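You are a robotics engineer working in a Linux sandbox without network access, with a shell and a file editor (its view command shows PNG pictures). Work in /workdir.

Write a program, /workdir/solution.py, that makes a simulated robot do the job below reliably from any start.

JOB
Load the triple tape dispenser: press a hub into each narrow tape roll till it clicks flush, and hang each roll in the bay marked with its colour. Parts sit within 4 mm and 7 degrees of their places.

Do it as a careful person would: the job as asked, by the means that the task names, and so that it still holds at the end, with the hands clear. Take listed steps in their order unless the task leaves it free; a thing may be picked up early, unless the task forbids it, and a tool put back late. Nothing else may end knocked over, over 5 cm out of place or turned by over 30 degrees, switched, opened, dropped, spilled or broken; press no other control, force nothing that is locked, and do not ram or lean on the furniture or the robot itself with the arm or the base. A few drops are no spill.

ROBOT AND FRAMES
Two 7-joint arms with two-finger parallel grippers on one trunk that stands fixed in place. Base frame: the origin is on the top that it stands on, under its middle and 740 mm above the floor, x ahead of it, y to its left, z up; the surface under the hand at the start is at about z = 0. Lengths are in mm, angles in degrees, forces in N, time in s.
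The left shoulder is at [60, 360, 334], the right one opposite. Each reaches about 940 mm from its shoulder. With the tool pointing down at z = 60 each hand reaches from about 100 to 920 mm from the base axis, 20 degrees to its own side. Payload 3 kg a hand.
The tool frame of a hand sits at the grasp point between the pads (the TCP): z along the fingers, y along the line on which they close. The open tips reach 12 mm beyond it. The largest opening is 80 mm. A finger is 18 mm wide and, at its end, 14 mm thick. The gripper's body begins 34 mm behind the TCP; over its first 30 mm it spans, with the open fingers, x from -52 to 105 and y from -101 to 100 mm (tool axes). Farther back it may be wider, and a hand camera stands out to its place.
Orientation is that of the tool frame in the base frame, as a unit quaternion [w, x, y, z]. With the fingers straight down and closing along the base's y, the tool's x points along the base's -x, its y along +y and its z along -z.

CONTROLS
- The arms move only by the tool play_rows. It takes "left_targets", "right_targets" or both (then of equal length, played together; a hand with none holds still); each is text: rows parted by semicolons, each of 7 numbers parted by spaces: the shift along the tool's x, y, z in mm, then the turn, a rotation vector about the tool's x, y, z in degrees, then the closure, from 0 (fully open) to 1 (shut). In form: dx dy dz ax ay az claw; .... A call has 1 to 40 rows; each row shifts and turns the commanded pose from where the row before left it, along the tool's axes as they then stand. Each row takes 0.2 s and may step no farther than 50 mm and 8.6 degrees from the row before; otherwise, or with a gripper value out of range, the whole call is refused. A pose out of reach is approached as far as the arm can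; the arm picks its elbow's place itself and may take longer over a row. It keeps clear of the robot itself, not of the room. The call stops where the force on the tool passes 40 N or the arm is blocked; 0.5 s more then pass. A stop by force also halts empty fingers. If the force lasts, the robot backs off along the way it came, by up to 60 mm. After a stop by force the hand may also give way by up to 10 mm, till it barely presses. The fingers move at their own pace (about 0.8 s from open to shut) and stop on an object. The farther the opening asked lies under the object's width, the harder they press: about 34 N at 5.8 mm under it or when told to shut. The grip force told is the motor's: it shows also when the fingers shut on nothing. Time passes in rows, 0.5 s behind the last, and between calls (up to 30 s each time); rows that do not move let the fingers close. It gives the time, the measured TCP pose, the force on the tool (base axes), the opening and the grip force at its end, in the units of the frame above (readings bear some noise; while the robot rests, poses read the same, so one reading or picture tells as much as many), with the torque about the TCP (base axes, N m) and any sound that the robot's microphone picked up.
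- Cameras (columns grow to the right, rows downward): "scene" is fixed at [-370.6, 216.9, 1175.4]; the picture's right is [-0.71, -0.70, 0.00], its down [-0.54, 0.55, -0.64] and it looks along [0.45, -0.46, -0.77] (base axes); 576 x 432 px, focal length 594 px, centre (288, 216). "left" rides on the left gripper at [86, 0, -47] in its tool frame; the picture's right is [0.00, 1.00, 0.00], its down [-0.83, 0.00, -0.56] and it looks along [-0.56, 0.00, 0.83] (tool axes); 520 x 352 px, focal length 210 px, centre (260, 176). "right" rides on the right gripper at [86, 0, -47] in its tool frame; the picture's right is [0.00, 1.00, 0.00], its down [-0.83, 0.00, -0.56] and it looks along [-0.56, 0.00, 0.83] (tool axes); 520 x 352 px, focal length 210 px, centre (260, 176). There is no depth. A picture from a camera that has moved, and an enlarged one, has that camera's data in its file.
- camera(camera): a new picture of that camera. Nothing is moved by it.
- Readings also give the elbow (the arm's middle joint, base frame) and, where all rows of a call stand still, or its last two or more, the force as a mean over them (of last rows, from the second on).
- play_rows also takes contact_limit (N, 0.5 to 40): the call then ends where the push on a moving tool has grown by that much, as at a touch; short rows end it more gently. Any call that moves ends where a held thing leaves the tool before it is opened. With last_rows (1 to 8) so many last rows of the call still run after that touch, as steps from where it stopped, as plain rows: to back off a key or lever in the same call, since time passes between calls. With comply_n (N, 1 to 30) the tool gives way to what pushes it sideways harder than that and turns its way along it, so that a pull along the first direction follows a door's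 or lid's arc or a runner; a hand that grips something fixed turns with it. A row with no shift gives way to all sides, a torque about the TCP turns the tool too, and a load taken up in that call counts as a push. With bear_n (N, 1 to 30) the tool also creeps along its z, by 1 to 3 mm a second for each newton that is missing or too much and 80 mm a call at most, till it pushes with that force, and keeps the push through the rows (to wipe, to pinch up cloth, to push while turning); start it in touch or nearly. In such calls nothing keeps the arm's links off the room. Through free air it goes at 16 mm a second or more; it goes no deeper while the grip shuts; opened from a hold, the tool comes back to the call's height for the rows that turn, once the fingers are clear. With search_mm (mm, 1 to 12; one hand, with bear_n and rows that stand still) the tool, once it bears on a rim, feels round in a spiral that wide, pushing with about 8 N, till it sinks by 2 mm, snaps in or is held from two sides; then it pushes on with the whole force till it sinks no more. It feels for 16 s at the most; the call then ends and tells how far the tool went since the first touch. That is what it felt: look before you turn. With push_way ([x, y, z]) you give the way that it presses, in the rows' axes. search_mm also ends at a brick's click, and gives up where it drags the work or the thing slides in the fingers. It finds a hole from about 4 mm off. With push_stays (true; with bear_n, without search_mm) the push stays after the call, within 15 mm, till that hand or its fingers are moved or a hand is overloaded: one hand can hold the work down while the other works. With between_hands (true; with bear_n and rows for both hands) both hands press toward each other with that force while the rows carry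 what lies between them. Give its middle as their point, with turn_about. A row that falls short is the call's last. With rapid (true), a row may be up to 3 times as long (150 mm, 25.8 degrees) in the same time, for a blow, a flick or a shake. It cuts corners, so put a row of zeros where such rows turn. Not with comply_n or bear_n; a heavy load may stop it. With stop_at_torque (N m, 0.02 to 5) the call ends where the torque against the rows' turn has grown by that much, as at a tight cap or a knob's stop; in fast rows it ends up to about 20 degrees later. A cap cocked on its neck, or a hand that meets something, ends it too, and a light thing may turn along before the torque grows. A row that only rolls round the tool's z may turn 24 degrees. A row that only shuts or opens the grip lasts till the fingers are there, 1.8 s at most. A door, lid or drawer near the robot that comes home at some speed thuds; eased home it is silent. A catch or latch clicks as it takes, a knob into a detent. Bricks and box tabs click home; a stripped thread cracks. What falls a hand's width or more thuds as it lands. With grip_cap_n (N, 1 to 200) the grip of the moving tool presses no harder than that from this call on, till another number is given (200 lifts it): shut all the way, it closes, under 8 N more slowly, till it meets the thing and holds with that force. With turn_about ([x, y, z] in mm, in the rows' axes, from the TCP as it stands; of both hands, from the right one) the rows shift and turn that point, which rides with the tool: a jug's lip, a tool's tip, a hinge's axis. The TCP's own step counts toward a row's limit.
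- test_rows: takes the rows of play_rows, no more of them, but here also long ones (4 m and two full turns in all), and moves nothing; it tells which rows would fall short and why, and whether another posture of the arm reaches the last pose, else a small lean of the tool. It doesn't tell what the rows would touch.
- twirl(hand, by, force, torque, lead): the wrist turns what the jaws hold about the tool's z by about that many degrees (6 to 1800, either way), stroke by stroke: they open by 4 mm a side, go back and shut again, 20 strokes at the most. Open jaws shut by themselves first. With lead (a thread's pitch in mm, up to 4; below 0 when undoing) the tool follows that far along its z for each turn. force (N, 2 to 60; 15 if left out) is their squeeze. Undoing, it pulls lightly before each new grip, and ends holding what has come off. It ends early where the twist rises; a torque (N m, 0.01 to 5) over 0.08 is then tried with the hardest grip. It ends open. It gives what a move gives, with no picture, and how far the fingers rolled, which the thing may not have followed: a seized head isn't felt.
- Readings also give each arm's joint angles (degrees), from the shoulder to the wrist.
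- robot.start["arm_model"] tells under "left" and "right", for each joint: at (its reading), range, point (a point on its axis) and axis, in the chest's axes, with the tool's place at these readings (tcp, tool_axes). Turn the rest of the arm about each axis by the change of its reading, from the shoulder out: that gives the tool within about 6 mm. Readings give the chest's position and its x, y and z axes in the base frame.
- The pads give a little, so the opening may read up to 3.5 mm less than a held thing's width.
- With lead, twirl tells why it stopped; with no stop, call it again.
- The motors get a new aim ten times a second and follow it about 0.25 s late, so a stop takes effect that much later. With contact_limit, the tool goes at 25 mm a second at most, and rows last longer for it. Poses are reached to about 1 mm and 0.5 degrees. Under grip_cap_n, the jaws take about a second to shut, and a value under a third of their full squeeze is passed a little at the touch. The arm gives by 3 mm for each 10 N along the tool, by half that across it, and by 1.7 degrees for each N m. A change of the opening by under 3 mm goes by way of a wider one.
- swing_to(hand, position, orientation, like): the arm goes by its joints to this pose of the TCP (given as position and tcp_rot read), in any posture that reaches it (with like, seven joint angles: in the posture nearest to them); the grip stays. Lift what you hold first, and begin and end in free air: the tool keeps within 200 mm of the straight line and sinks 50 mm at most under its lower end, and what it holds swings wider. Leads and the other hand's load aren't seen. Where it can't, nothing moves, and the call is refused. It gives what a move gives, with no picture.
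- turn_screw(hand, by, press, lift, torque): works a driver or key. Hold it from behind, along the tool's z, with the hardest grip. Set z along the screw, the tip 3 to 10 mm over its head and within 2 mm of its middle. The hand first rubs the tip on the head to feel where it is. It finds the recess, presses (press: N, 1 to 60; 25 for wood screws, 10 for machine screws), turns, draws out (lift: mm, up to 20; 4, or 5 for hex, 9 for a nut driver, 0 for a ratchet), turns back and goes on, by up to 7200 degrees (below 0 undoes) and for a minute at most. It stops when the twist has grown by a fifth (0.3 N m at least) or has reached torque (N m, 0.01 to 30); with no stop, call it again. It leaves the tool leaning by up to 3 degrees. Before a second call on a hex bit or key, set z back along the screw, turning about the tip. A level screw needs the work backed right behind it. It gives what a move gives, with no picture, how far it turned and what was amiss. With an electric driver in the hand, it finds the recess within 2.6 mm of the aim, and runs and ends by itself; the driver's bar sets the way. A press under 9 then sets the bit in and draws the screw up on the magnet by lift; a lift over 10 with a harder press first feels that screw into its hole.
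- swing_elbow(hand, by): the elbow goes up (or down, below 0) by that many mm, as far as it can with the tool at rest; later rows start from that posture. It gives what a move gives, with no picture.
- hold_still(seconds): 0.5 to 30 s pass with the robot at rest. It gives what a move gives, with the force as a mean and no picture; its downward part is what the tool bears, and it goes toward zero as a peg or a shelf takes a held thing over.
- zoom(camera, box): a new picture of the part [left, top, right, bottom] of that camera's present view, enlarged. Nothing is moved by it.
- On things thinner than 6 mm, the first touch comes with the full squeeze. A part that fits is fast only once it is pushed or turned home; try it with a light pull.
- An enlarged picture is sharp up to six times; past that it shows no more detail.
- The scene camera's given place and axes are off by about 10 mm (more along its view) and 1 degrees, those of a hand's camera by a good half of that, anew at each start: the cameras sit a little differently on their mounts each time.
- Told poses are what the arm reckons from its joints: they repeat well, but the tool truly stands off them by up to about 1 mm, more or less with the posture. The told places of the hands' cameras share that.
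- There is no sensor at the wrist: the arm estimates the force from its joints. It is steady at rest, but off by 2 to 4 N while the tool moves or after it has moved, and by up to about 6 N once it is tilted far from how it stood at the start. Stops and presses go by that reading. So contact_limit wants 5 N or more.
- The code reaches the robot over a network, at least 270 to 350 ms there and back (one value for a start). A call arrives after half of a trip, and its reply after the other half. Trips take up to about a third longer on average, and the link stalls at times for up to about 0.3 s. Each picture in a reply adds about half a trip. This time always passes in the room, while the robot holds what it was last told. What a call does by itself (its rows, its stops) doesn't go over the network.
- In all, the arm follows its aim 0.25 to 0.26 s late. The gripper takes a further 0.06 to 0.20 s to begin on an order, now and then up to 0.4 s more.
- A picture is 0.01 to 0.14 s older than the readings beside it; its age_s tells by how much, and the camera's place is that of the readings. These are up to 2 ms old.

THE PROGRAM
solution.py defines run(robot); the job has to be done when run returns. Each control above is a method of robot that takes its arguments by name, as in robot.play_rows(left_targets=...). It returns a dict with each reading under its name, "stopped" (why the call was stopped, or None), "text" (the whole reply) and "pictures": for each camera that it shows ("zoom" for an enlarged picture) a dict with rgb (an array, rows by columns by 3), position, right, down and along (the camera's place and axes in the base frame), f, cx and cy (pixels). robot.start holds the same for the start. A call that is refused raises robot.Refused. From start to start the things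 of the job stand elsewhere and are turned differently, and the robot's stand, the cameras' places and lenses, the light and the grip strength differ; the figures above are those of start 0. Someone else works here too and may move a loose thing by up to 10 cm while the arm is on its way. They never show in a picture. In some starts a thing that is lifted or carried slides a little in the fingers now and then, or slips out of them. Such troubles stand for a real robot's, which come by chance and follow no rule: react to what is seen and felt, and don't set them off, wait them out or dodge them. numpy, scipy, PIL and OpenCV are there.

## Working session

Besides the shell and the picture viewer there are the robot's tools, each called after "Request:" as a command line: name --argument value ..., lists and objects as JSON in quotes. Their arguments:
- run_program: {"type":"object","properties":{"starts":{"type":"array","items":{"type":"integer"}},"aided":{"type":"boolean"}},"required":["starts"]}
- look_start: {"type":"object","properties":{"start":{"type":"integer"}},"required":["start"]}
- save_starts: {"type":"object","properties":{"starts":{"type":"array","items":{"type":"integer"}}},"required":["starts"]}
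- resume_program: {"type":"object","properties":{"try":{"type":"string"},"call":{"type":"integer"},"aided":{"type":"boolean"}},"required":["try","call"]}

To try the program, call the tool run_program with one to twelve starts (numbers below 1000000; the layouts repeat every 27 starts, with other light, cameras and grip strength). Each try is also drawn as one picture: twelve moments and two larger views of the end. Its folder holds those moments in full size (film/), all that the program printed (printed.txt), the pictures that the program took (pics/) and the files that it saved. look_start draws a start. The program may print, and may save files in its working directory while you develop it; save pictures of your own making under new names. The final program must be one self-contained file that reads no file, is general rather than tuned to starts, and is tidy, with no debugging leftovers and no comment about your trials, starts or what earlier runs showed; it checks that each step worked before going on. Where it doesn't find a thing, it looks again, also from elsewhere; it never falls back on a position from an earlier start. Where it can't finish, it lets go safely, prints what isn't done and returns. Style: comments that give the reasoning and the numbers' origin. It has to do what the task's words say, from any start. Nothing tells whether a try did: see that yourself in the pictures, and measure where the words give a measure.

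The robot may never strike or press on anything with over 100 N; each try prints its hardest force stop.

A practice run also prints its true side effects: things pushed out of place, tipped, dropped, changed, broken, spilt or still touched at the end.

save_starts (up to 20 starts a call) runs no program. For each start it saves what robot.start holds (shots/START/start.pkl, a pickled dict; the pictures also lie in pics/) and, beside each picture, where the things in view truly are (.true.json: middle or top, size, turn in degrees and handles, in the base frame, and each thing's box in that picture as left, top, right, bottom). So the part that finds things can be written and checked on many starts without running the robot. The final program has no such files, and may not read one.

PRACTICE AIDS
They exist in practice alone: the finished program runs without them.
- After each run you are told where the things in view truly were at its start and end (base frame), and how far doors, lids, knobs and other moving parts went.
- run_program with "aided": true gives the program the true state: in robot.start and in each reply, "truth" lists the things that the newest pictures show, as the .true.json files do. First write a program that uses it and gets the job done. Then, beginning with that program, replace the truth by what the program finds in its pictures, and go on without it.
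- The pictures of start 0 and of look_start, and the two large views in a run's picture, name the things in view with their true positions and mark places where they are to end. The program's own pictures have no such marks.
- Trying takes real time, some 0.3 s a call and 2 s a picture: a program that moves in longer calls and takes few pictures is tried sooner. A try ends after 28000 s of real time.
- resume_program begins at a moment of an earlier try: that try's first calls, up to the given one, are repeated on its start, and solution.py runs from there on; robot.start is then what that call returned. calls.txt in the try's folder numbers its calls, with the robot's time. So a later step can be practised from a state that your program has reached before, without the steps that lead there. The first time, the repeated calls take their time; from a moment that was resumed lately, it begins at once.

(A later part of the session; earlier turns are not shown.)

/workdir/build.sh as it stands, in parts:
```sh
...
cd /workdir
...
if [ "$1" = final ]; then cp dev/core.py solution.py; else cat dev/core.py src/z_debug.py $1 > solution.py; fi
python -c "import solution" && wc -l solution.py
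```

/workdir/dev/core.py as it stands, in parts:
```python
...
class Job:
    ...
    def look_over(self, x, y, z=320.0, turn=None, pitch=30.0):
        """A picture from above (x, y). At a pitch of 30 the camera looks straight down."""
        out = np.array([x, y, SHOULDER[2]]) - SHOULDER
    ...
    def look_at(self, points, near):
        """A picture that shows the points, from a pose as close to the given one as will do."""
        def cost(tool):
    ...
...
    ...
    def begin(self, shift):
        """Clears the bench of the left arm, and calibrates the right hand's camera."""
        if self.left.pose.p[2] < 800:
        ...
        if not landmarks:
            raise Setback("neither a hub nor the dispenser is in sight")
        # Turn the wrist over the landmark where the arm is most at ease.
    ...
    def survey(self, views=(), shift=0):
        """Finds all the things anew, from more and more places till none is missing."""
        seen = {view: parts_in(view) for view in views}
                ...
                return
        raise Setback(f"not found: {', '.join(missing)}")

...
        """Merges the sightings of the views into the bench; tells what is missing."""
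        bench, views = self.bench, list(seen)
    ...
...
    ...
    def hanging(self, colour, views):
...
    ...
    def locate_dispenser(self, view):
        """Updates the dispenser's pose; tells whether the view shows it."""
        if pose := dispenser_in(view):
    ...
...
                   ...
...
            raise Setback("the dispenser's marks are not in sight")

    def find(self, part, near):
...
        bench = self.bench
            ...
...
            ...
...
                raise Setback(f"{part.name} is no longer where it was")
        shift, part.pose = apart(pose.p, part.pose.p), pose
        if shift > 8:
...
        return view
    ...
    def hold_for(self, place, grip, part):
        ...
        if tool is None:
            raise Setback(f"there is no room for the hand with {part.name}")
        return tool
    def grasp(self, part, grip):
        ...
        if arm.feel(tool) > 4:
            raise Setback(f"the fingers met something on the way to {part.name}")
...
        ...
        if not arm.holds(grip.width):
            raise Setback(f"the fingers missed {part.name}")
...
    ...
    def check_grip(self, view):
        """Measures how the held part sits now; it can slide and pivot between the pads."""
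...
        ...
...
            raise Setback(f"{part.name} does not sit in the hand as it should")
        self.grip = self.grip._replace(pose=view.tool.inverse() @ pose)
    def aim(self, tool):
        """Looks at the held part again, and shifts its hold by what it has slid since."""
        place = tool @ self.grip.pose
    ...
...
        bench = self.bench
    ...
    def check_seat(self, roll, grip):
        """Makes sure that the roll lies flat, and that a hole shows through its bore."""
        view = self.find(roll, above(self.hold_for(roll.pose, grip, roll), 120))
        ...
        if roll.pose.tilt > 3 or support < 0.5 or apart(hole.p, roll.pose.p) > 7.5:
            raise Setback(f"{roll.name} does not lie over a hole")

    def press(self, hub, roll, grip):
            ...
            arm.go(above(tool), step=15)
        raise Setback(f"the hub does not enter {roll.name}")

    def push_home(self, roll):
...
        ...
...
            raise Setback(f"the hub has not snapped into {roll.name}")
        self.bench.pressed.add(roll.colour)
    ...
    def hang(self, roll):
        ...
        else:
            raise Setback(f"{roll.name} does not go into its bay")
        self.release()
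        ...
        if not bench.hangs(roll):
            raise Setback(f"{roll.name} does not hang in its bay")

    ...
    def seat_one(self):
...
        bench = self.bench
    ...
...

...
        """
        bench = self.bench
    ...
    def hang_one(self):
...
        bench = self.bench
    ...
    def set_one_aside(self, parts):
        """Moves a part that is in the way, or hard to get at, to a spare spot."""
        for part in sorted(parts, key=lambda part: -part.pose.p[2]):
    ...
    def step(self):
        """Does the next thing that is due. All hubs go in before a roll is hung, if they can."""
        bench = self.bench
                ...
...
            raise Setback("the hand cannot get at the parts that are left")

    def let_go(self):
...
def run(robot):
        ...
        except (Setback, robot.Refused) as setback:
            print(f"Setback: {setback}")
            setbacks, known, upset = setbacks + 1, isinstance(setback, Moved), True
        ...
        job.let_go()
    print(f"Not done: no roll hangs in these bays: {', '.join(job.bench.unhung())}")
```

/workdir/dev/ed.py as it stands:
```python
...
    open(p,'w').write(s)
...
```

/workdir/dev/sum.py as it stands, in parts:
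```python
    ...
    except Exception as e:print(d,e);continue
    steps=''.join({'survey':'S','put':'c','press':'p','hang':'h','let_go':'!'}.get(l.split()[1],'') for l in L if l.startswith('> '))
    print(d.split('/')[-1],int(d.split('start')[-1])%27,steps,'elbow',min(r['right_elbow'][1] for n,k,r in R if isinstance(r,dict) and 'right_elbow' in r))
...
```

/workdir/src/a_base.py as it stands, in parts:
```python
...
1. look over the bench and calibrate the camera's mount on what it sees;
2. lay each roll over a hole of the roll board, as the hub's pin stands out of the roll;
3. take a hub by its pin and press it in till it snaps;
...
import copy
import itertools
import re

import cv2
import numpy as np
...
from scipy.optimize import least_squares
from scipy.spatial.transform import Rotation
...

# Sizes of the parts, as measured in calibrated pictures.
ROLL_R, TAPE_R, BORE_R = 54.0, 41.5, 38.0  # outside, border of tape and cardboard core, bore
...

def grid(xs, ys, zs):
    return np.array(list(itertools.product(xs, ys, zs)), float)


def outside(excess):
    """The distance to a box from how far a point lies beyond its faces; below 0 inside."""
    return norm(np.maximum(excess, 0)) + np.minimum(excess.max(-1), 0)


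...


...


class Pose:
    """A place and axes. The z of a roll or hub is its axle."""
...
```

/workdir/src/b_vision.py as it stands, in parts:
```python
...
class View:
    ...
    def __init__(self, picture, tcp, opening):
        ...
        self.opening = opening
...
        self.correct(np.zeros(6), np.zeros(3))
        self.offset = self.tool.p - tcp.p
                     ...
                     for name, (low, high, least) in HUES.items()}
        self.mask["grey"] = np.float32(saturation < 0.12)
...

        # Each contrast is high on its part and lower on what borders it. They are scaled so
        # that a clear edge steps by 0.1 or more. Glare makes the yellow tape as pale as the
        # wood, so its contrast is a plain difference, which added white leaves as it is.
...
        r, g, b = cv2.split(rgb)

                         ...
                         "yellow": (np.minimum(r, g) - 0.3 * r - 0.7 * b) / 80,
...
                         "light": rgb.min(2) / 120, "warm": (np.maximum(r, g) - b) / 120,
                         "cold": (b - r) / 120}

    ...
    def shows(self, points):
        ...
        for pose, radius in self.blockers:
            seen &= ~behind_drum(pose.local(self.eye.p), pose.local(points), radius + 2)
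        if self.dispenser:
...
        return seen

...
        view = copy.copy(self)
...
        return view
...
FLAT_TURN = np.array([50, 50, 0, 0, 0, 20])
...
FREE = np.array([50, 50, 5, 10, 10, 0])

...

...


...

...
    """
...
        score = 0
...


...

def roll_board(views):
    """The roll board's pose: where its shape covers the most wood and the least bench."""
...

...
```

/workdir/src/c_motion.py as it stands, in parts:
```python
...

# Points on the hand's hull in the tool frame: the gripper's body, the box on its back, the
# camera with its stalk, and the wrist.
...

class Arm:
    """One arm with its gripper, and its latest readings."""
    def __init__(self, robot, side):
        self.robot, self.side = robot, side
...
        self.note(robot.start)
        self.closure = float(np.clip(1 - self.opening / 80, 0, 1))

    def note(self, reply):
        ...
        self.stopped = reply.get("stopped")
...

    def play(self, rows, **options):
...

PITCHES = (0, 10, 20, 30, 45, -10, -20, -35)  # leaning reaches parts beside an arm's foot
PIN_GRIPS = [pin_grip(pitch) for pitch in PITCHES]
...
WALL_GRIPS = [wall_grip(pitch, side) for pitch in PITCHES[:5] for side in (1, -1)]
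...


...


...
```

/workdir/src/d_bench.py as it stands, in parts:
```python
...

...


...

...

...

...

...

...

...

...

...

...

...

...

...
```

```bash
cd /workdir && cp -r src src_v2 && python - <<'E'
def edit(p,*pairs):
    s=open(p).read()
    for a,b in pairs:
        assert a in s,(p,a)
        s=s.replace(a,b)
    open(p,'w').write(s)
def between(p,a,b,new):
    s=open(p).read();i=s.index(a);j=s.index(b,i) if b else len(s);open(p,'w').write(s[:i]+new+s[j:])
open('dev/ed.py','w').write('''def edit(p,*pairs):
    p='/workdir/src/'+p;s=open(p).read()
    for a,b in pairs:
        assert a in s,(p,a)
        s=s.replace(a,b)
    open(p,'w').write(s)
def between(p,a,b,new):
    p='/workdir/src/'+p;s=open(p).read();i=s.index(a);j=s.index(b,i) if b else len(s);open(p,'w').write(s[:i]+new+s[j:])
''')
edit('src/a_base.py',('''class Pose:''','''def grid(xs, ys, zs):
    return np.array(list(itertools.product(xs, ys, zs)), float)


def outside(excess):
    """The distance to a box from how far a point lies beyond its faces; below 0 inside."""
    return norm(np.maximum(excess, 0)) + np.minimum(excess.max(-1), 0)


def to_cylinder(points, radius, half):
    return outside(np.c_[norm(points[:, :2]) - radius, abs(points[:, 2]) - half])


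def to_dispenser(points):
    """The distance to its hull: the cutter's block, and walls that slope to 50 at both ends."""
    top = np.interp(points[..., 1], [-70, 0, 70, 105], [52, WALL_Z, WALL_Z, 52])
    walls = abs(points) - [*DISPENSER_HALF, 0]
    walls[..., 2] = 0.8 * (points[..., 2] - top)
    block = abs(points - MARK_Y * Y) - [DISPENSER_HALF[0], 19, MARK_Z + 2]
    return np.minimum(outside(walls), outside(block))


class Pose:'''))
between('src/c_motion.py','def grid(','# Points on the hand','')
between('src/c_motion.py','def outside(','class Arm','')
edit('src/c_motion.py',
('''        self.snapped = "snap" in reply.get("text", "").partition("heard")[2]
''','''        # A hub's catch snaps as it takes and pops as it lets go.
        self.sounds += re.findall("snap|pop", reply.get("text", "").partition("heard")[2])
'''),
('''        self.note(robot.start)
''','''        self.sounds = []
        self.note(robot.start)
'''),
("PITCHES = (0, 10, 20, 30, 40, 50, -10, -20, -30)","PITCHES = (0, 10, 20, 30, 45, -10, -20, -35)"),
('''EDGE_GRIP = Grip(Pose(WALL_R * Z, frame(Y, X)), 2 * HALF, 50.0)  # fingers toward the axle
''','''# On both faces. The fingertips end 3 mm short of the hub's face, which they would push out.
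EDGE_GRIP = Grip(Pose(50.8 * Z, frame(Y, X)), 2 * HALF, 50.0)


def way_out(tool, grip):
    """The direction in which open fingers leave the part: along its axle, or straight back."""
    return -tool.axis if abs(grip.pose.axis[1]) > 0.9 else (tool @ grip.pose).axis


def above(tool, back=15.0, up=Z):
    """Where a hold is approached from: 35 up, which frees pin and bore, then back along the
    fingers, which stays in reach beside the arm's foot."""
    return tool + (35 * up - back * tool.axis)
'''))
edit('src/a_base.py',("import itertools\n","import itertools\nimport re\n"),("from scipy.optimize","from scipy.ndimage import uniform_filter\nfrom scipy.optimize"))
edit('src/b_vision.py',
('''        self.blockers = []  # rolls and hubs that hide what is behind them: (pose, radius)
''','''        # What hides the things behind it: rolls and hubs as (pose, radius), and the dispenser.
        self.blockers, self.dispenser = [], None
'''),
('''saturation < 0.12)
''','''saturation < 0.12)
        self.mask["dark"] = (value < 0.55 * np.median(value)) * (1 - self.mask["blue"])
        self.value = value / 120
'''),
('''"dark": -value / 120, "light": rgb.min(2) / 120,
                         "warm": (np.maximum(r, g) - b) / 120, "cold": (b - r) / 120}''','''"dark": -self.value ** 2 / np.median(self.value),
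                         "light": rgb.min(2) / 120, "warm": (np.maximum(r, g) - b) / 120,
                         "cold": (b - r) / 120}'''),
('''which added white leaves as it is.
''','''which added white leaves as it is.
        # It also greys a hub's rim; squaring keeps the rim's outer edge the stronger one.
'''),
('''radius + 2)
        return seen
''','''radius + 2)
        if self.dispenser:
            for ahead in (2, 20, 40, 70):
                sight = points + ahead * unit(self.eye.p - points)
                seen &= to_dispenser(self.dispenser.local(sight)) > 2
        return seen
'''),
('''def past(self, blockers):
        """The same view, less what these parts hide."""''','''def past(self, blockers, dispenser=None):
        """The same view, less what these things hide."""'''),
("view.blockers = list(blockers)","view.blockers, view.dispenser = blockers, dispenser"),
('''def roll_board(''','''def surface(colour):
    """Points on what a roll or hub has of its colour, and their normals times their area."""
    radius, rings = (HUB_R, [(15, 16), (30, 14)]) if colour == "dark" else (ROLL_R, [(48, 12)])
    out = spokes(24)
    patches = [(radius * out + z * Z, 8 * radius * out) for z in (-9, 0, 9)]
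    patches += [(r * out + side * HALF * Z, 0 * out + side * width * r * Z)
                for r, width in rings for side in (1, -1)]
    return [np.concatenate(column) for column in zip(*patches)]


def any_pose(views, colour, middle):
    """The pose near middle in which a part covers the most of its colour and the least else.

    This finds parts that stand on edge or lean on something. It draws random poses, and then
    ever closer ones round the best.
    """
    points, normals = surface(colour)
    # Closing fills the tape's print. Blue counts for little, as the dispenser may be in front.
    masks = [2 * cv2.morphologyEx(view.mask[colour], cv2.MORPH_CLOSE, np.ones((7, 7))) - 1
             + 0.6 * view.mask["blue"] for view in views]
    random = np.random.default_rng(0)
    places, axles = middle[None], np.zeros((1, 3))
    for spread in (25, 12, 8, 5, 3, 2):
        parents = random.integers(len(places), size=900 if spread > 10 else 300)
        places = places[parents] + random.normal(0, spread, (len(parents), 3))
        axles = unit(axles[parents] + random.normal(0, spread / 50, places.shape))
        across = unit(np.cross(axles, Z))
        axes = np.stack([across, np.cross(axles, across), axles], axis=1)
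        spots, areas = points @ axes + places[:, None], normals @ axes
        score = 0
        for view, mask in zip(views, masks):
            sight = (view.eye.p - spots) / norm(view.eye.p - middle)
            size = (areas * sight).sum(-1).clip(0) / norm(sight) ** 3
            score += (size * sample(mask, view.pixel(spots)) * view.past([]).shows(spots)).sum(1)
        best = np.argsort(-score * (spots[..., 2].min(1) > -8))[:25]
        places, axles = places[best], axles[best]
    return Pose(places[0], frame(axles[0] * np.sign(axles[0, 2]), X + Y / 3))


def colour_clouds(views, colour, vacant):
    """The middles of the places where all views that show them see this colour."""
    points = np.moveaxis(np.mgrid[-80:680:9, -1060:560:9, 10:140:14], 0, -1).astype(float)
    flat = points.reshape(len(points), -1, 3)
    seen = np.array([view.past([]).shows(flat) & (unit(view.eye.p - flat)[..., 2] > 0.6)
                     for view in views])
    hits = (seen * [sample(view.mask[colour], view.pixel(flat)) > 0.5 for view in views]).sum(0)
    cloud = (hits >= min(2, len(views))) & (hits > 0.7 * seen.sum(0))
    cloud[cloud] = vacant(flat[cloud])
    return peaks(points, uniform_filter(np.float32(cloud).reshape(points.shape[:3]), (9, 9, 5)),
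                 0.02, 70, 3)


def roll_board('''))

between('src/d_bench.py','def above(','def calibrate(','')
between('src/d_bench.py','def settle(',None,'''def settle(views, part, guess):
    """A part's pose from several views; level or upright at its resting height if that fits."""
    pose, support = fit(views, guess, part.outline, FREE)
    # It rests on the bench or a board: on a face, on its pin's end or on its edge.
    if pose.tilt < 4:
        heights, axes, freedom = [HALF, PIN_HALF], frame(Z, X), FLAT
    elif pose.tilt > 86:
        heights, axes, freedom = [part.radius], frame(pose.axis * [1, 1, 0], Z), ON_EDGE
    else:
        return pose, support
    height = min(*heights, *np.add(heights, BOARD_Z), key=lambda z: abs(z - pose.p[2]))
    if abs(height - pose.p[2]) > 4.5:
        return pose, support
    return fit(views, Pose([*pose.p[:2], height], axes), part.outline, freedom, (3, 2, 1.5))
''')
edit('src/b_vision.py',("FREE = np","ON_EDGE = np.array([0, 50, 50, 20, 0, 0])\nFREE = np"))
between('src/d_bench.py','class Bench:','    def overhang(','''class Bench:
    """What is known of the bench, and where the right hand has room on it."""

    def __init__(self):
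        self.dispenser = self.board = None
        self.rolls, self.hubs = {}, []  # the hubs are those that are not in a roll
        # The colours that have a hub in them, and those of them whose hub has snapped home.
        self.filled, self.pressed = set(), set()

    def parts(self, but=()):
        return [part for part in (*self.rolls.values(), *self.hubs) if part not in but]

    def at_hand(self):
        """The parts that are not finished and have nothing on them."""
        return [part for part in self.parts() if not self.hangs(part) and not self.covered(part)]

    def bare(self, part):
        return part.colour is not None and part.colour not in self.filled

    def unhung(self):
        return [c for c in BAY_X if c not in self.rolls or not self.hangs(self.rolls[c])]

    def blockers(self, but=()):
        return [(part.pose, part.radius) for part in self.parts(but)]

    def bay(self, colour):
        return self.dispenser @ Pose([BAY_X[colour], SLOT_Y, AXLE_Z], frame(X, Y))

    def hangs(self, part):
        if part.colour not in self.pressed:
            return False
        off = self.bay(part.colour).inverse() @ part.pose
        return norm(off.p) < 4 and off.tilt < 7

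    def seated(self, part):
        """Whether it is a roll that lies flat over a hole; the pin has 10 mm of play there."""
        off = part.pose.p - HALF * Z - self.board(HOLES)
        return part.colour is not None and part.pose.tilt < 3 and norm(off).min() < 6

    @property
    def wall(self):
        """The side wall's y at its nearest: the work place ends 610 right of the dispenser."""
        return self.dispenser.p[1] - 605 if self.dispenser else -540.0

    def gaps(self, points, but=()):
        """The distance from each point to anything known."""
        # The feet of both arms, as wide as the robot keeps clear of them, and its pole.
        gaps = [to_cylinder(points - [x, y, 0], radius, 340)
                for x, y, radius in ((60, 360, 102), (60, -360, 102), (0, 0, 65))]
        for part in self.parts(but):
            local = part.pose.local(points)
            gaps += [to_cylinder(local, part.radius, HALF), to_cylinder(local, PIN_R, PIN_HALF)]
        if self.dispenser:
            gaps.append(to_dispenser(self.dispenser.local(points)))
        return np.min([*gaps, points[:, 1] - self.wall], axis=0)

    def gap(self, points, but=()):
        return self.gaps(points, but).min()

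''')
between('src/d_bench.py','    def best_hold(','    def free(','''    def best_hold(self, place, grip, part):
        """The best tool pose that has the part at this place in this grip, and its cost.

        Rolls and hubs are round and alike on both faces, so the hand is free to turn about
        their axle and to come from either side.
        """
        best = (np.inf, None)
        for turn in TURNS:
            tool = place @ turn @ grip.pose.inverse()
            out = way_out(tool, grip)
            joints = posture(tool) if tool.axis[2] < -0.5 and out[2] > -0.2 else None
            if joints is None:
                continue
            cost = (0.4 * tool.tilt + 0.03 * abs(joints[6]) + 0.5 * max(0, joints[3] - 162)
                    + 5 * self.overhang(tool(HAND)))
            poses = [above(tool), above(tool, up=out)] if out[2] < 0.9 else [above(tool)]
            if cost > best[0] or any(posture(pose) is None for pose in poses):
                continue
            room = min(self.room(pose, grip.opening, part) for pose in (tool, *poses))
            cost += 0.12 * max(0, 18 - room) ** 2
            if room > 3 and cost < best[0]:
                best = (cost, tool)
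        return best

''')
edit('src/d_bench.py',("def parts_in(","TURNS = [Pose(R=face @ rot(turn * Z)) for face in (np.eye(3), DOWN) for turn in range(0, 360, 10)]\n\n\ndef parts_in("))
E
cat > src/e_job.py <<'E'


# ----------------------------------------------------------------------------------- the job

# The left arm goes by way of LEFT_VIA to wait high over its own side, with its elbow up.
LEFT_VIA = Pose([350, 250, 550], down(180))
LEFT_PARK, LEFT_PARK_JOINTS = Pose([328, 172, 895], down(145, -65)), [35, -45, 0, 100, 0, 60, 0]
# Where the bench is looked at from: x, and y from the dispenser. Each view spans 600 by 900.
SURVEY = [(330, -270), (340, 60), (300, 260), (190, -240), (170, 200), (410, -400), (380, -90)]
BAY_OPENING = 31.0  # any wider, and the fingers would touch the roll in the next bay
MOST_STEPS = 60     # an undisturbed job takes 12


class Job:
    def __init__(self, robot):
        self.robot = robot
        self.arm, self.left = Arm(robot, "right"), Arm(robot, "left")
        self.bench = Bench()
        self.calibration = None
        self.view = None              # the latest picture
        self.held = self.grip = None  # what the hand holds, and how

    # Moving and looking

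    def travel(self, goal):
        arm = self.arm
        leg = []
        for pose in self.bench.way(arm.pose, goal, arm.opening, self.held, self.grip):
            leg.append(pose)
            # The elbow drifts sideways on the way, which costs reach and brings it nearer to
            # the wall. Where there is air under the hand, it is set upright again.
            tight = self.bench.elbow_room(pose) < 35
            if pose is goal or (tight and pose.p[2] > 140 and len(leg) > 4):
                arm.go(*leg)
                leg, joints = [], posture(pose)
                drift = 0 if joints is None else abs(joints - arm.joints).max()
                if pose.p[2] > 140 and drift > (15 if tight else 22):
                    with contextlib.suppress(self.robot.Refused):
                        arm.swing(pose, joints)

    def look(self):
        picture = self.robot.camera(camera="right")["pictures"]["right"]
        self.view = View(picture, self.arm.pose, self.arm.opening)
        if self.calibration:
            self.view.correct(*self.calibration)
        return self.view

    def look_over(self, x, y, z=320.0, turn=None, pitch=30.0):
        """A picture from above (x, y). At a pitch of 30 the camera looks straight down."""
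        out = np.array([x, y, SHOULDER[2]]) - SHOULDER
        short = max(0, norm(out) - 560)
        if turn is None:  # where the arm falls short, the picture's long side points outward
            turn = 80 if short else 0
        tool = Pose([x, y, z] - short * unit(out), down(bearing(out) + 180 - turn, pitch))
        self.travel(self.bench.within_reach(tool))
        if not self.held:
            self.arm.jaws(80)
        return self.look()

    def look_at(self, points, near):
        """A picture that shows the points, from a pose as close to the given one as will do."""
        def cost(tool):
            view = self.view.moved(tool, self.arm.opening).past(self.load(tool))
            slant = 1 - unit(view.eye.p - points)[:, 2].min()
            room = self.bench.room(tool, view.opening, self.held)
            return (600 * (1 - view.shows(points).mean()) + 1000 * max(0, slant - 0.25)
                    + 0.3 * norm(tool.p - near.p) + 100 * self.bench.overhang(tool(HAND))
                    + 30 * max(0, 15 - room) + 1000 * (self.bench.elbow_room(tool) < 0))

        shifts = [0 * Z, *50 * spokes(8), *100 * spokes(8), *150 * spokes(8)]
        self.travel(min((self.bench.within_reach(near + shift) for shift in shifts), key=cost))
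        return self.look()

    def load(self, tool):
        return [(tool @ self.grip.pose, self.held.radius)] if self.held else []

    def view_of(self, part, view):
        """The view, less what the hand's load and the other things hide of this part."""
        return view.past(self.bench.blockers(but=[part, self.held]) + self.load(view.tool),
                         self.bench.dispenser)

    def begin(self, shift):
        """Clears the bench of the left arm, and calibrates the right hand's camera."""
        if self.left.pose.p[2] < 800:
            for arm in (self.left, self.arm):  # first up, clear of the leaflets
                arm.go(arm.pose + max(0, 340 - arm.pose.p[2]) * Z)
            self.left.go(LEFT_VIA)
            self.left.swing(LEFT_PARK, LEFT_PARK_JOINTS)
        views = [self.look_over(330 + shift, -40), self.look_over(430, -310 + shift)]
        landmarks = [hub.p for view in views for hub in standing_hubs(view)]
        for pose in filter(None, map(dispenser_in, views)):
            self.bench.dispenser = pose
            landmarks.append(pose(MARK_Y * Y))
        if not landmarks:
            raise Setback("neither a hub nor the dispenser is in sight")
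        # Turn the wrist over the landmark where the arm is most at ease.
        x, y, _ = min(landmarks, key=lambda p: abs(apart(p, SHOULDER) - 420) + abs(p[0] - 280))
        views += [self.look_over(x + shift, y, 200, turn, 0) for turn in (80, -5, -90, -175)]
        self.calibration = calibrate(views)
        return views

    # Finding the things

    def survey(self, views=(), shift=0):
        """Finds all the things anew, from more and more places till none is missing."""
        seen = {view: parts_in(view) for view in views}
        for count, (x, y) in enumerate(SURVEY):
            middle = self.bench.dispenser.p[1] if self.bench.dispenser else 0
            view = self.look_over(x + shift, middle + y + shift)
            seen[view] = parts_in(view)
            if count and not (missing := self.gather(seen, thorough=count > 1)):
                return
        raise Setback(f"not found: {', '.join(missing)}")

    def gather(self, seen, thorough):
        """Merges the sightings of the views into the bench; tells what is missing."""
        bench, views = self.bench, list(seen)
        if not any(map(self.locate_dispenser, reversed(views))):
            return ["the dispenser"]
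        sights = [(view, part) for view in reversed(views) for part in seen[view]]
        bench.rolls, bench.hubs = {}, []
        for colour in (*BAY_X, None):
            if colour in bench.filled and (pose := self.hanging(colour, views)):
                bench.rolls[colour] = Part(pose, colour)
            groups = clusters([s for s in sights if s[1].colour == colour],
                              lambda sight: sight[1].pose.p, 15)
            for group in sorted(groups, key=len, reverse=True):
                part = group[0][1]
                part.pose, support = settle([view for view, _ in group], part, part.pose)
                if len(group) > 1 and support > 0.55:
                    bench.add(part)
        for part in bench.missing() if thorough else []:
            part.pose = self.search(part, views)
            if part.pose:
                bench.add(part)
        board = roll_board([view.past(bench.blockers()) for view in views])
        bench.board = board or bench.board
        return [part.name for part in bench.missing()] + ([] if board else ["the roll board"])

    def search(self, part, views):
        """The pose of a part that may be anywhere and any way up, or None."""
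        def vacant(points):
            return self.bench.gaps(points, but=[part]) > 3

        for middle in colour_clouds(views, part.colour or "dark", vacant):
            steep = sorted((view for view in views if view.shows(middle)),
                           key=lambda view: -unit(view.eye.p - middle)[2])[:3]
            steep = [self.view_of(part, view) for view in steep]
            pose, support = settle(steep, part, any_pose(steep, part.colour or "dark", middle))
            if support > 0.55 and self.bench.gap(pose(drum_points(part.radius)), [part]) > -45:
                return pose
        return None

    def hanging(self, colour, views):
        """The pose of this roll if it stands in its bay."""
        views = [view.past([], self.bench.dispenser) for view in views]
        pose, support = fit(views, self.bench.bay(colour), roll_outline(colour),
                            np.array([5, 1, 1, 0.5, 0.5, 0]), (4, 2.5, 1.5))
        rim = pose(drum_points(ROLL_R) * [1, 1, 0.8])
        coloured = max(share_of(view, colour, rim) for view in views)
        return pose if support > 0.5 and coloured > 0.5 else None

    def locate_dispenser(self, view):
        """Updates the dispenser's pose; tells whether the view shows it."""
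        if pose := dispenser_in(view):
            mark = pose([0, MARK_Y, MARK_Z])
            guess = pose + (view.ground(view.pixel(mark), MARK_Z) - mark)
            self.bench.move_dispenser(fit([view], guess, marks_outline, FLAT_TURN, (3, 1.5))[0])
        return pose is not None

    def seek_dispenser(self):
        x, y, _ = self.bench.dispenser(MARK_Y * Y)
        if not any(self.locate_dispenser(self.look_over(min(x + dx, 440), y + dy))
                   for dx, dy in ((30, 0), (110, 90), (0, -110), (-60, 60))):
            raise Setback("the dispenser's marks are not in sight")

    def find(self, part, near):
        """Looks at a part from close by and updates its pose. Gives the view."""
        bench = self.bench
        whole = self.look_at(part.pose(drum_points(part.radius + 8)), near)
        if dispenser_has_moved(whole, bench.dispenser):
            self.seek_dispenser()
            raise Moved("the dispenser has been moved")
        view = self.view_of(part, whole)
        pose, support = settle([view], part, part.pose)
        if support < 0.6:
            pose = next((seen.pose for seen in parts_in(whole) if seen.colour == part.colour
                         and bench.gap(seen.pose.p[None], [part]) > 0), None)
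            pose = pose or self.search(part, [whole])
            if pose is None or apart(pose.p, part.pose.p) > 130:
                raise Setback(f"{part.name} is no longer where it was")
        shift, part.pose = apart(pose.p, part.pose.p), pose
        if shift > 8:
            raise Moved(f"{part.name} has moved")
        return view

    # Taking and putting down

    def hold_for(self, place, grip, part):
        tool = self.bench.best_hold(place, grip, part)[1]
        if tool is None:
            raise Setback(f"there is no room for the hand with {part.name}")
        return tool

    def grasp(self, part, grip):
        arm = self.arm
        arm.jaws(grip.opening)
        views = [self.find(part, above(self.hold_for(part.pose, grip, part), 100))]
        tool = self.hold_for(part.pose, grip, part)
        self.travel(above(tool, up=way_out(tool, grip)))
        # A second, slanted view gives height and tilt, and shows that the part is still there.
        views.append(self.view_of(part, self.look()))
        pose, _ = settle(views, part, part.pose)
        if fit(views[1:], pose, part.outline, FREE / 50, (2, 1.5))[1] < 0.4:
            raise Moved(f"{part.name} has moved")
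        part.pose = turned_like(pose, tool @ grip.pose)
        tool = part.pose @ grip.pose.inverse()
        arm.go(tool + 30 * way_out(tool, grip))
        if arm.feel(tool) > 4:
            raise Setback(f"the fingers met something on the way to {part.name}")
        arm.sounds.clear()
        arm.jaws(0)
        if not arm.holds(grip.width):
            raise Setback(f"the fingers missed {part.name}")
        self.held, self.grip = part, grip._replace(pose=arm.pose.inverse() @ part.pose)

    def take(self, part, grip):
        self.grasp(part, grip)
        self.arm.go(self.arm.pose + 30 * Z, above(self.arm.pose), step=15)

    def check_grip(self, view):
        """Measures how the held part sits now; it can slide and pivot between the pads."""
        part, guess = self.held, self.grip.pose
        if not self.arm.holds(self.grip.width):
            raise Setback(f"{part.name} has slipped out of the hand")
        # The pads set it square to them, and it stays so.
        closing = np.round(abs(guess.R[1]))
        square = frame(guess.axis * (Y if closing[2] else X + Z), guess.R[:, 0])
        guess = Pose(R=square @ guess.R.T) @ guess
        pose, support = fit([view], view.tool @ guess, part.outline,
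                            np.r_[10 - 8 * closing, 0.5 + 10 * closing], (14, 8, 5, 3, 2))
        if support < 0.45:
            raise Setback(f"{part.name} does not sit in the hand as it should")
        self.grip = self.grip._replace(pose=view.tool.inverse() @ pose)

    def aim(self, tool):
        """Looks at the held part again, and shifts its hold by what it has slid since."""
        place = tool @ self.grip.pose
        self.check_grip(self.look())
        return turned_like(place, tool @ self.grip.pose) @ self.grip.pose.inverse()

    def release(self):
        arm = self.arm
        arm.jaws(self.grip.opening)
        self.held.pose, out = arm.pose @ self.grip.pose, way_out(arm.pose, self.grip)
        self.held = self.grip = None
        arm.go(arm.pose + 30 * out, above(arm.pose, up=out), step=20)

    def put(self, place):
        tool = self.hold_for(place, self.grip, self.held)
        self.travel(above(tool))
        tool = self.aim(tool)
        self.arm.go(tool + 25 * Z)
        self.arm.feel(tool + 0.5 * Z)
        self.release()

    def carry(self, part, places, most=np.inf):
        """Moves a part to the place that suits the hand best; tells whether there was one."""
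        bench = self.bench
        for grips in ([WALL_GRIPS] if bench.bare(part) else [PIN_GRIPS, CANTED_GRIPS]):
            best = (most, None, None)
            for grip in grips:
                first = bench.best_hold(part.pose, grip, part)[0]
                for place in places if first < best[0] else []:
                    cost = (first + bench.best_hold(place, grip, part)[0]
                            + apart(place.p, part.pose.p) / 20)
                    if cost < best[0]:
                        best = (cost, grip, place)
            if best[1]:
                self.take(part, best[1])
                self.put(best[2])
                return True
        return False

    # Pressing

    def check_seat(self, roll, grip):
        """Makes sure that the roll lies flat, and that a hole shows through its bore."""
        view = self.find(roll, above(self.hold_for(roll.pose, grip, roll), 120))
        hole, support = fit([view], Pose(roll.pose.p - HALF * Z), hole_outline, FLAT, (7, 4, 2))
        if roll.pose.tilt > 3 or support < 0.5 or apart(hole.p, roll.pose.p) > 7.5:
            raise Setback(f"{roll.name} does not lie over a hole")

    def press(self, hub, roll, grip):
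        arm = self.arm
        self.take(hub, grip)
        for _ in range(3):
            self.check_seat(roll, self.grip)
            self.check_grip(self.view)
            tool = self.hold_for(roll.pose, self.grip, roll)
            self.travel(above(tool))
            tool = self.aim(tool)
            view = self.view_of(roll, self.view)
            if fit([view], roll.pose, roll.outline, FLAT / 50, (3, 2))[1] < 0.3:
                continue  # the roll is gone from under the hub
            arm.go(tool + 32 * Z)
            if arm.feel(tool, step=3) < 14:  # it has entered; on the rim it stops 20 to 24 short
                self.bench.hubs.remove(hub)
                self.bench.filled.add(roll.colour)
                return self.push_home(roll)
            arm.go(above(tool), step=15)
        raise Setback(f"the hub does not enter {roll.name}")

    def push_home(self, roll):
        """The catch takes at under 15 N; 20 N sets the drum on the board, flush with the roll."""
        arm = self.arm
        arm.play([np.zeros(6)] * 8, bear_n=20, push_way=(-Z @ arm.pose.R).tolist())
        proud = (arm.pose @ self.grip.pose).p[2] - BOARD_Z - HALF
        arm.play([np.r_[5 * Z @ arm.pose.R, 0, 0, 0]])  # the arm gave 6 mm under that push
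        self.release()
        if arm.sounds[-1:] != ["snap"] and proud > 1:
            raise Setback(f"the hub has not snapped into {roll.name}")
        self.bench.pressed.add(roll.colour)

    # Hanging

    def hang(self, roll):
        arm, bench = self.arm, self.bench
        self.grip = self.grip._replace(opening=BAY_OPENING)
        for _ in range(3):
            marks = bench.dispenser(grid([-76, -25, 25, 76], [MARK_Y - 18, MARK_Y + 18], [MARK_Z]))
            tool = self.hold_for(bench.bay(roll.colour), self.grip, roll)
            if not self.locate_dispenser(self.look_at(marks, above(tool, 115))):
                self.seek_dispenser()
            tool = self.hold_for(bench.bay(roll.colour), self.grip, roll)
            self.travel(tool + 110 * Z)
            tool = self.aim(tool)
            if dispenser_has_moved(self.view, bench.dispenser):
                continue
            arm.go(tool + 85 * Z)  # the roll's lower edge is 11 over the walls
            # The pins come to rest in their slots; on top of the walls they would stop 25 short.
            if arm.feel(tool + -2 * Z) < 12:
                break
            arm.go(tool + 110 * Z, step=15)
        else:
            raise Setback(f"{roll.name} does not go into its bay")
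        self.release()
        roll.pose = self.hanging(roll.colour, [self.look()]) or roll.pose + 10 * Z
        if not bench.hangs(roll):
            raise Setback(f"{roll.name} does not hang in its bay")

    # Choosing the next step. Each of these tells whether it found something to do.

    def pin_costs(self, part, place=None):
        return np.array([self.bench.best_hold(place or part.pose, grip, part)[0]
                         for grip in PIN_GRIPS])

    def seat_one(self):
        """Lays a roll over a hole of the board."""
        bench = self.bench
        moves = [(roll, Pose(hole + HALF * Z))
                 for roll in bench.at_hand() for hole in bench.board(HOLES)
                 if roll.colour not in {None, *bench.pressed} and not bench.seated(roll)
                 and bench.free(hole, roll)]
        moves.sort(key=lambda move: apart(move[0].pose.p, move[1].p))
        return any(self.pin_costs(roll, place).min() < np.inf and self.carry(roll, [place])
                   for roll, place in moves)

    def press_one(self):
        bench = self.bench
        seated = list(filter(bench.seated, bench.at_hand()))
        for roll in seated:
            if roll.colour in bench.filled - bench.pressed:  # its hub sits loose
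                self.grasp(roll, PIN_GRIPS[self.pin_costs(roll).argmin()])
                self.push_home(roll)
                return True
        # A hub goes in with the lean that it was taken with, so pair them to suit both ends.
        hubs = [part for part in bench.at_hand() if not part.colour]
        rolls = list(filter(bench.bare, seated))[:len(hubs)]
        costs = {part: np.minimum(self.pin_costs(part), 1000) for part in rolls + hubs}
        hubs = min(itertools.permutations(hubs, len(rolls)), key=lambda hubs: sum(
            (costs[hub] + costs[roll]).min() for hub, roll in zip(hubs, rolls)))
        for hub, roll in zip(hubs, rolls):
            cost = costs[hub] + costs[roll]
            if cost.min() < min(costs[hub].min() + costs[roll].min() + 40, 1000):
                self.press(hub, roll, PIN_GRIPS[cost.argmin()])
                return True
        return False

    def stand_one(self):
        """Stands a pressed roll on its edge, over a hole, which keeps it from rolling away.

        The hand takes the pin at a lean of 45 degrees and leans as far the other way.
        """
        bench = self.bench
        for most in (110, 170, np.inf):
            for roll in (part for part in bench.at_hand() if part.colour in bench.pressed):
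                spots = [hole for hole in bench.board(HOLES) if bench.free(hole, roll)]
                spots += [bench.spare_spot(roll)] if most > 110 else []
                places = [Pose(spot + ROLL_R * Z, frame(axle, Z))
                          for spot in spots for axle in spokes(16)[:8]]
                if self.carry(roll, [place for place in places
                                     if bench.best_hold(place, EDGE_GRIP, roll)[0] < 50], most):
                    return True
        return False

    def hang_one(self):
        """Takes a standing roll by its faces and hangs it in its bay."""
        bench = self.bench
        for roll in bench.at_hand():
            for grip in (EDGE_GRIP, EDGE_GRIP._replace(opening=BAY_OPENING)):
                if (roll.colour in bench.pressed and roll.pose.tilt > 45
                        and bench.best_hold(roll.pose, grip, roll)[1]):
                    self.take(roll, grip)
                    self.hang(roll)
                    return True
        return False

    def set_one_aside(self, parts):
        """Moves a part that is in the way, or hard to get at, to a spare spot."""
        for part in sorted(parts, key=lambda part: -part.pose.p[2]):
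            height = HALF if self.bench.bare(part) else PIN_HALF
            place = Pose(self.bench.spare_spot(part) + height * Z)
            if not part.set_aside and self.carry(part, [place]):
                part.set_aside = True
                return True
        return False

    def step(self):
        """Does the next thing that is due. All hubs go in before a roll is hung, if they can."""
        bench = self.bench
        waiting = [part for part in bench.at_hand()
                   if not bench.seated(part) and part.colour not in bench.pressed]
        if not (self.seat_one() or self.press_one() or self.set_one_aside(waiting)
                or self.hang_one() or self.stand_one() or self.set_one_aside(bench.at_hand())):
            raise Setback("the hand cannot get at the parts that are left")

    def let_go(self):
        """After a setback: sets down what is still held where it was, and draws the hand back."""
        arm = self.arm
        arm.note(self.robot.hold_still(seconds=1.0))
        if self.held and arm.sounds[-1:] == ["pop"]:
            self.bench.pressed.discard(self.held.colour)
        if self.held and arm.holds(self.grip.width):
            tool = self.hold_for(self.held.pose, self.grip, self.held)
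            self.travel(above(tool))
            arm.feel(tool + 30 * Z, tool)
            self.release()
        else:
            self.held = self.grip = None
            arm.jaws(min(80, arm.opening + 8))
            if arm.pose.p[2] < 140:
                arm.go(arm.pose + -15 * arm.pose.axis, above(arm.pose), step=20)


def run(robot):
    job = Job(robot)
    setbacks, known, upset = 0, False, False
    for _ in range(MOST_STEPS):
        try:
            if upset:
                job.let_go()
                upset = False
            if not known:
                shift = (0, 30, -20)[setbacks % 3]  # a new try looks from other places
                job.survey(() if job.calibration else job.begin(shift), shift)
                if not job.bench.unhung():
                    return
            job.step()
            known = bool(job.bench.unhung())  # the finished job gets a last look
        except (Setback, robot.Refused) as setback:
            print(f"Setback: {setback}")
            setbacks, known, upset = setbacks + 1, isinstance(setback, Moved), True
            if setbacks == MOST_SETBACKS:
                break
    with contextlib.suppress(Setback, robot.Refused):
        job.let_go()
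    print(f"Not done: no roll hangs in these bays: {', '.join(job.bench.unhung())}")
E
cd dev; python - <<'E'
from ed import *
edit('d_bench.py',('''    def at_hand(''','''    def add(self, part):
        """Notes a part that was seen, unless it is known already. A hub may be in a roll."""
        if part.colour:
            self.rolls.setdefault(part.colour, part)
            self.rolls = {c: self.rolls[c] for c in BAY_X if c in self.rolls}
            return
        around = {c for c, roll in self.rolls.items() if norm(part.pose.p - roll.pose.p) < 18}
        self.filled |= around
        if not around and all(norm(part.pose.p - hub.pose.p) > 30 for hub in self.hubs):
            self.hubs.append(part)

    def missing(self):
        return ([Part(None, colour) for colour in BAY_X if colour not in self.rolls]
                + [Part(None) for _ in range(3 - len(self.hubs) - len(self.filled))])

    def move_dispenser(self, pose):
        for roll in list(filter(self.hangs, self.parts())):
            roll.pose = pose @ self.dispenser.inverse() @ roll.pose
        self.dispenser = pose

    def at_hand('''))
open('/workdir/src/b_vision.py','a').write('''

def dispenser_has_moved(view, pose):
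    """Whether the view shows bare bench where the dispenser was, or its blue beside that place."""
    inside = pose(grid([-60, 0, 60], [-88, -45, 0, 45, 88], [25]))
    bare = sample(view.mask["grey"] * (1 - view.mask["dark"]), view.pixel(inside)) > 0.5
    blue = cv2.erode(view.mask["blue"] * (view.contrast["cold"] > 0.12), np.ones((5, 5)))
    lines = view.ground(np.argwhere(blue[::6, ::6])[:, None, ::-1] * 6,
                        np.arange(0.0, 100, 10)[:, None])
    gap = to_dispenser(pose.local(lines)).min(-1)
    stray = (gap > 15) & (gap < 110) & (lines[:, 0, 0] < 440)  # farther back is the leaflet's blue
    return stray.sum() > 12 or (bare & view.shows(inside)).sum() > 3
''')
edit('z_debug.py',("gather grasp put carry press push_home check_grip hand_over take_back hang let_go","gather search grasp put press push_home check_grip hang let_go"),("if isinstance(a, (list, tuple))","if isinstance(a, Grip): return _fmt(a.pose)\n    if isinstance(a, (list, tuple))"))
s=open('sum.py').read().replace("'carry':'c'","'put':'c'");open('sum.py','w').write(s)
E
cd ..; ./build.sh; cat > dev/t_moved.py <<'E'
from rp import *
import glob
fp=0;n=0;tp=[]
rng=np.random.default_rng(0)
for d in glob.glob('runs/'+sys.argv[1]):
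    R,view=load(d[5:]);D=None
    for i,(nm,k,r) in enumerate(R):
        if nm!='camera':continue
        for t in r['truth']:
            if 'disp' in t['name']:D=Pose([*t['centre'][:2],0],rot(t['yaw']*Z))
        if D is None:continue
        v=view(i)
        if v.tool.p[2]>290:continue
        n+=1
        if dispenser_has_moved(v,D):fp+=1;print('FP',d,i,v.tool.p)
        if apart(v.tool.p,D.p)<230 and v.tool.p[2]>130:tp.append(dispenser_has_moved(v,D+rot(rng.uniform(0,360)*Z)[:,0]*rng.uniform(50,100)))
print(n,fp,len(tp),np.mean(tp))
E
python dev/t_moved.py '01[89]_*'
```

```text
1578 solution.py
FP runs/019_start3 134 [156.1 245.6  88.2]
276 1 90 0.8666666666666667
```

```bash
cd /workdir && ls && cat build.sh && wc -l src/*.py && cat src/a_base.py
```

```text
build.sh
dev
pics
runs
shots
solution.py
src
src_v1
src_v2
start0
#!/bin/bash
cd /workdir
cat src/a_base.py src/b_vision.py src/c_motion.py src/d_bench.py src/e_job.py > dev/core.py
if [ "$1" = final ]; then cp dev/core.py solution.py; else cat dev/core.py src/z_debug.py $1 > solution.py; fi
python -c "import solution" && wc -l solution.py
  145 src/a_base.py
  433 src/b_vision.py
  177 src/c_motion.py
  275 src/d_bench.py
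  478 src/e_job.py
   70 src/z_debug.py
 1578 total
"""Loads the triple tape dispenser.

The right hand and its camera do the work:
1. look over the bench and calibrate the camera's mount on what it sees;
2. lay each roll over a hole of the roll board, as the hub's pin stands out of the roll;
3. take a hub by its pin and press it in till it snaps;
4. stand the roll on its edge (the left hand holds it for the change of grip) and lower it
   into the bay of its colour.
Every step begins with a close look and ends with a check. The next step is always chosen from
what was seen last, so a thing that was moved or slipped is found again and dealt with anew.

Lengths are in mm, angles in degrees, forces in N.
"""
import collections
import contextlib
import copy
import itertools
import re

import cv2
import numpy as np
from scipy.ndimage import uniform_filter
from scipy.optimize import least_squares
from scipy.spatial.transform import Rotation

X, Y, Z = np.eye(3)

# Sizes of the parts, as measured in calibrated pictures.
ROLL_R, TAPE_R, BORE_R = 54.0, 41.5, 38.0  # outside, border of tape and cardboard core, bore
WALL_R = (ROLL_R + BORE_R) / 2
HALF = 12.0                                # half the width of a roll and of a hub's drum
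HUB_R = 37.5
ROLL_CHAMFER, HUB_CHAMFER = (0.7, 0.7), (1.7, 4.0)  # radial and axial, at both ends
PIN_R, PIN_HALF = 5.0, 21.0
BOARD_HALF, BOARD_Z, HOLE_R = np.array([130.0, 122.0]), 12.0, 15.0
HOLES = np.array([[-70.0, -60.6, BOARD_Z], [70.0, -60.6, BOARD_Z], [0.0, 60.6, BOARD_Z]])
# The dispenser, in its own frame: x across the bays, y from the cutter to the back, z up.
BAY_X = {"red": -50.0, "green": 0.0, "yellow": 50.0}
DISPENSER_HALF = np.array([78.0, 105.0])
MARK_Y, MARK_Z, MARK_HALF = -86.0, 93.0, np.array([15.6, 10.7])
WALL_Z, SLOT_Y, AXLE_Z = 90.0, 35.0, 70.0

# The hand's camera in the tool frame (columns: right, down, along), from the robot's data.
CAMERA_AT = np.array([86.0, 0.0, -47.0])
CAMERA_AXES = np.array([[0.0, -0.827, -0.5622], [1.0, 0.0, 0.0], [0.0, -0.5622, 0.827]])


class Setback(Exception):
    """A step did not work; the bench has to be looked at again."""


class Moved(Setback):
    """A part was found again at another place, so the step has to be planned anew."""


# ---------------------------------------------------------------------------------- geometry

def norm(v):
    return np.linalg.norm(v, axis=-1)


def unit(v):
    return v / norm(v)[..., None]


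def rot(v):
    return Rotation.from_rotvec(v, degrees=True).as_matrix()


def rotvec(R):
    return Rotation.from_matrix(R).as_rotvec(degrees=True)


def bearing(v):
    return np.degrees(np.arctan2(v[1], v[0]))


def apart(a, b):
    """The distance of two points as seen from above."""
    return norm((a - b)[..., :2])


def frame(z, x):
    """Axes with this z, and with x as near to the given one as can be."""
    z = unit(z)
    x = unit(x - z * (x @ z))
    return np.c_[x, np.cross(z, x), z]


def spokes(n):
    angle = np.linspace(0, 2 * np.pi, n, endpoint=False)
    return np.c_[np.cos(angle), np.sin(angle), np.zeros(n)]


def grid(xs, ys, zs):
    return np.array(list(itertools.product(xs, ys, zs)), float)


def outside(excess):
    """The distance to a box from how far a point lies beyond its faces; below 0 inside."""
    return norm(np.maximum(excess, 0)) + np.minimum(excess.max(-1), 0)


def to_cylinder(points, radius, half):
    return outside(np.c_[norm(points[:, :2]) - radius, abs(points[:, 2]) - half])


def to_dispenser(points):
    """The distance to its hull: the cutter's block, and walls that slope to 50 at both ends."""
    top = np.interp(points[..., 1], [-70, 0, 70, 105], [52, WALL_Z, WALL_Z, 52])
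    walls = abs(points) - [*DISPENSER_HALF, 0]
    walls[..., 2] = 0.8 * (points[..., 2] - top)
    block = abs(points - MARK_Y * Y) - [DISPENSER_HALF[0], 19, MARK_Z + 2]
    return np.minimum(outside(walls), outside(block))


class Pose:
    """A place and axes. The z of a roll or hub is its axle."""

    def __init__(self, p=(0, 0, 0), R=np.eye(3)):
        self.p, self.R = np.array(p, float), np.array(R, float)

    def __matmul__(self, other):
        return Pose(self.p + self.R @ other.p, self.R @ other.R)

    def __add__(self, shift):
        return Pose(self.p + shift, self.R)

    def __call__(self, points):
        return np.asarray(points) @ self.R.T + self.p

    def local(self, points):
        return (points - self.p) @ self.R

    def inverse(self):
        return Pose(-self.p @ self.R, self.R.T)

    @property
    def axis(self):
        return self.R[:, 2]

    @property
    def tilt(self):
        return np.degrees(np.arccos(min(1.0, abs(self.R[2, 2]))))
```

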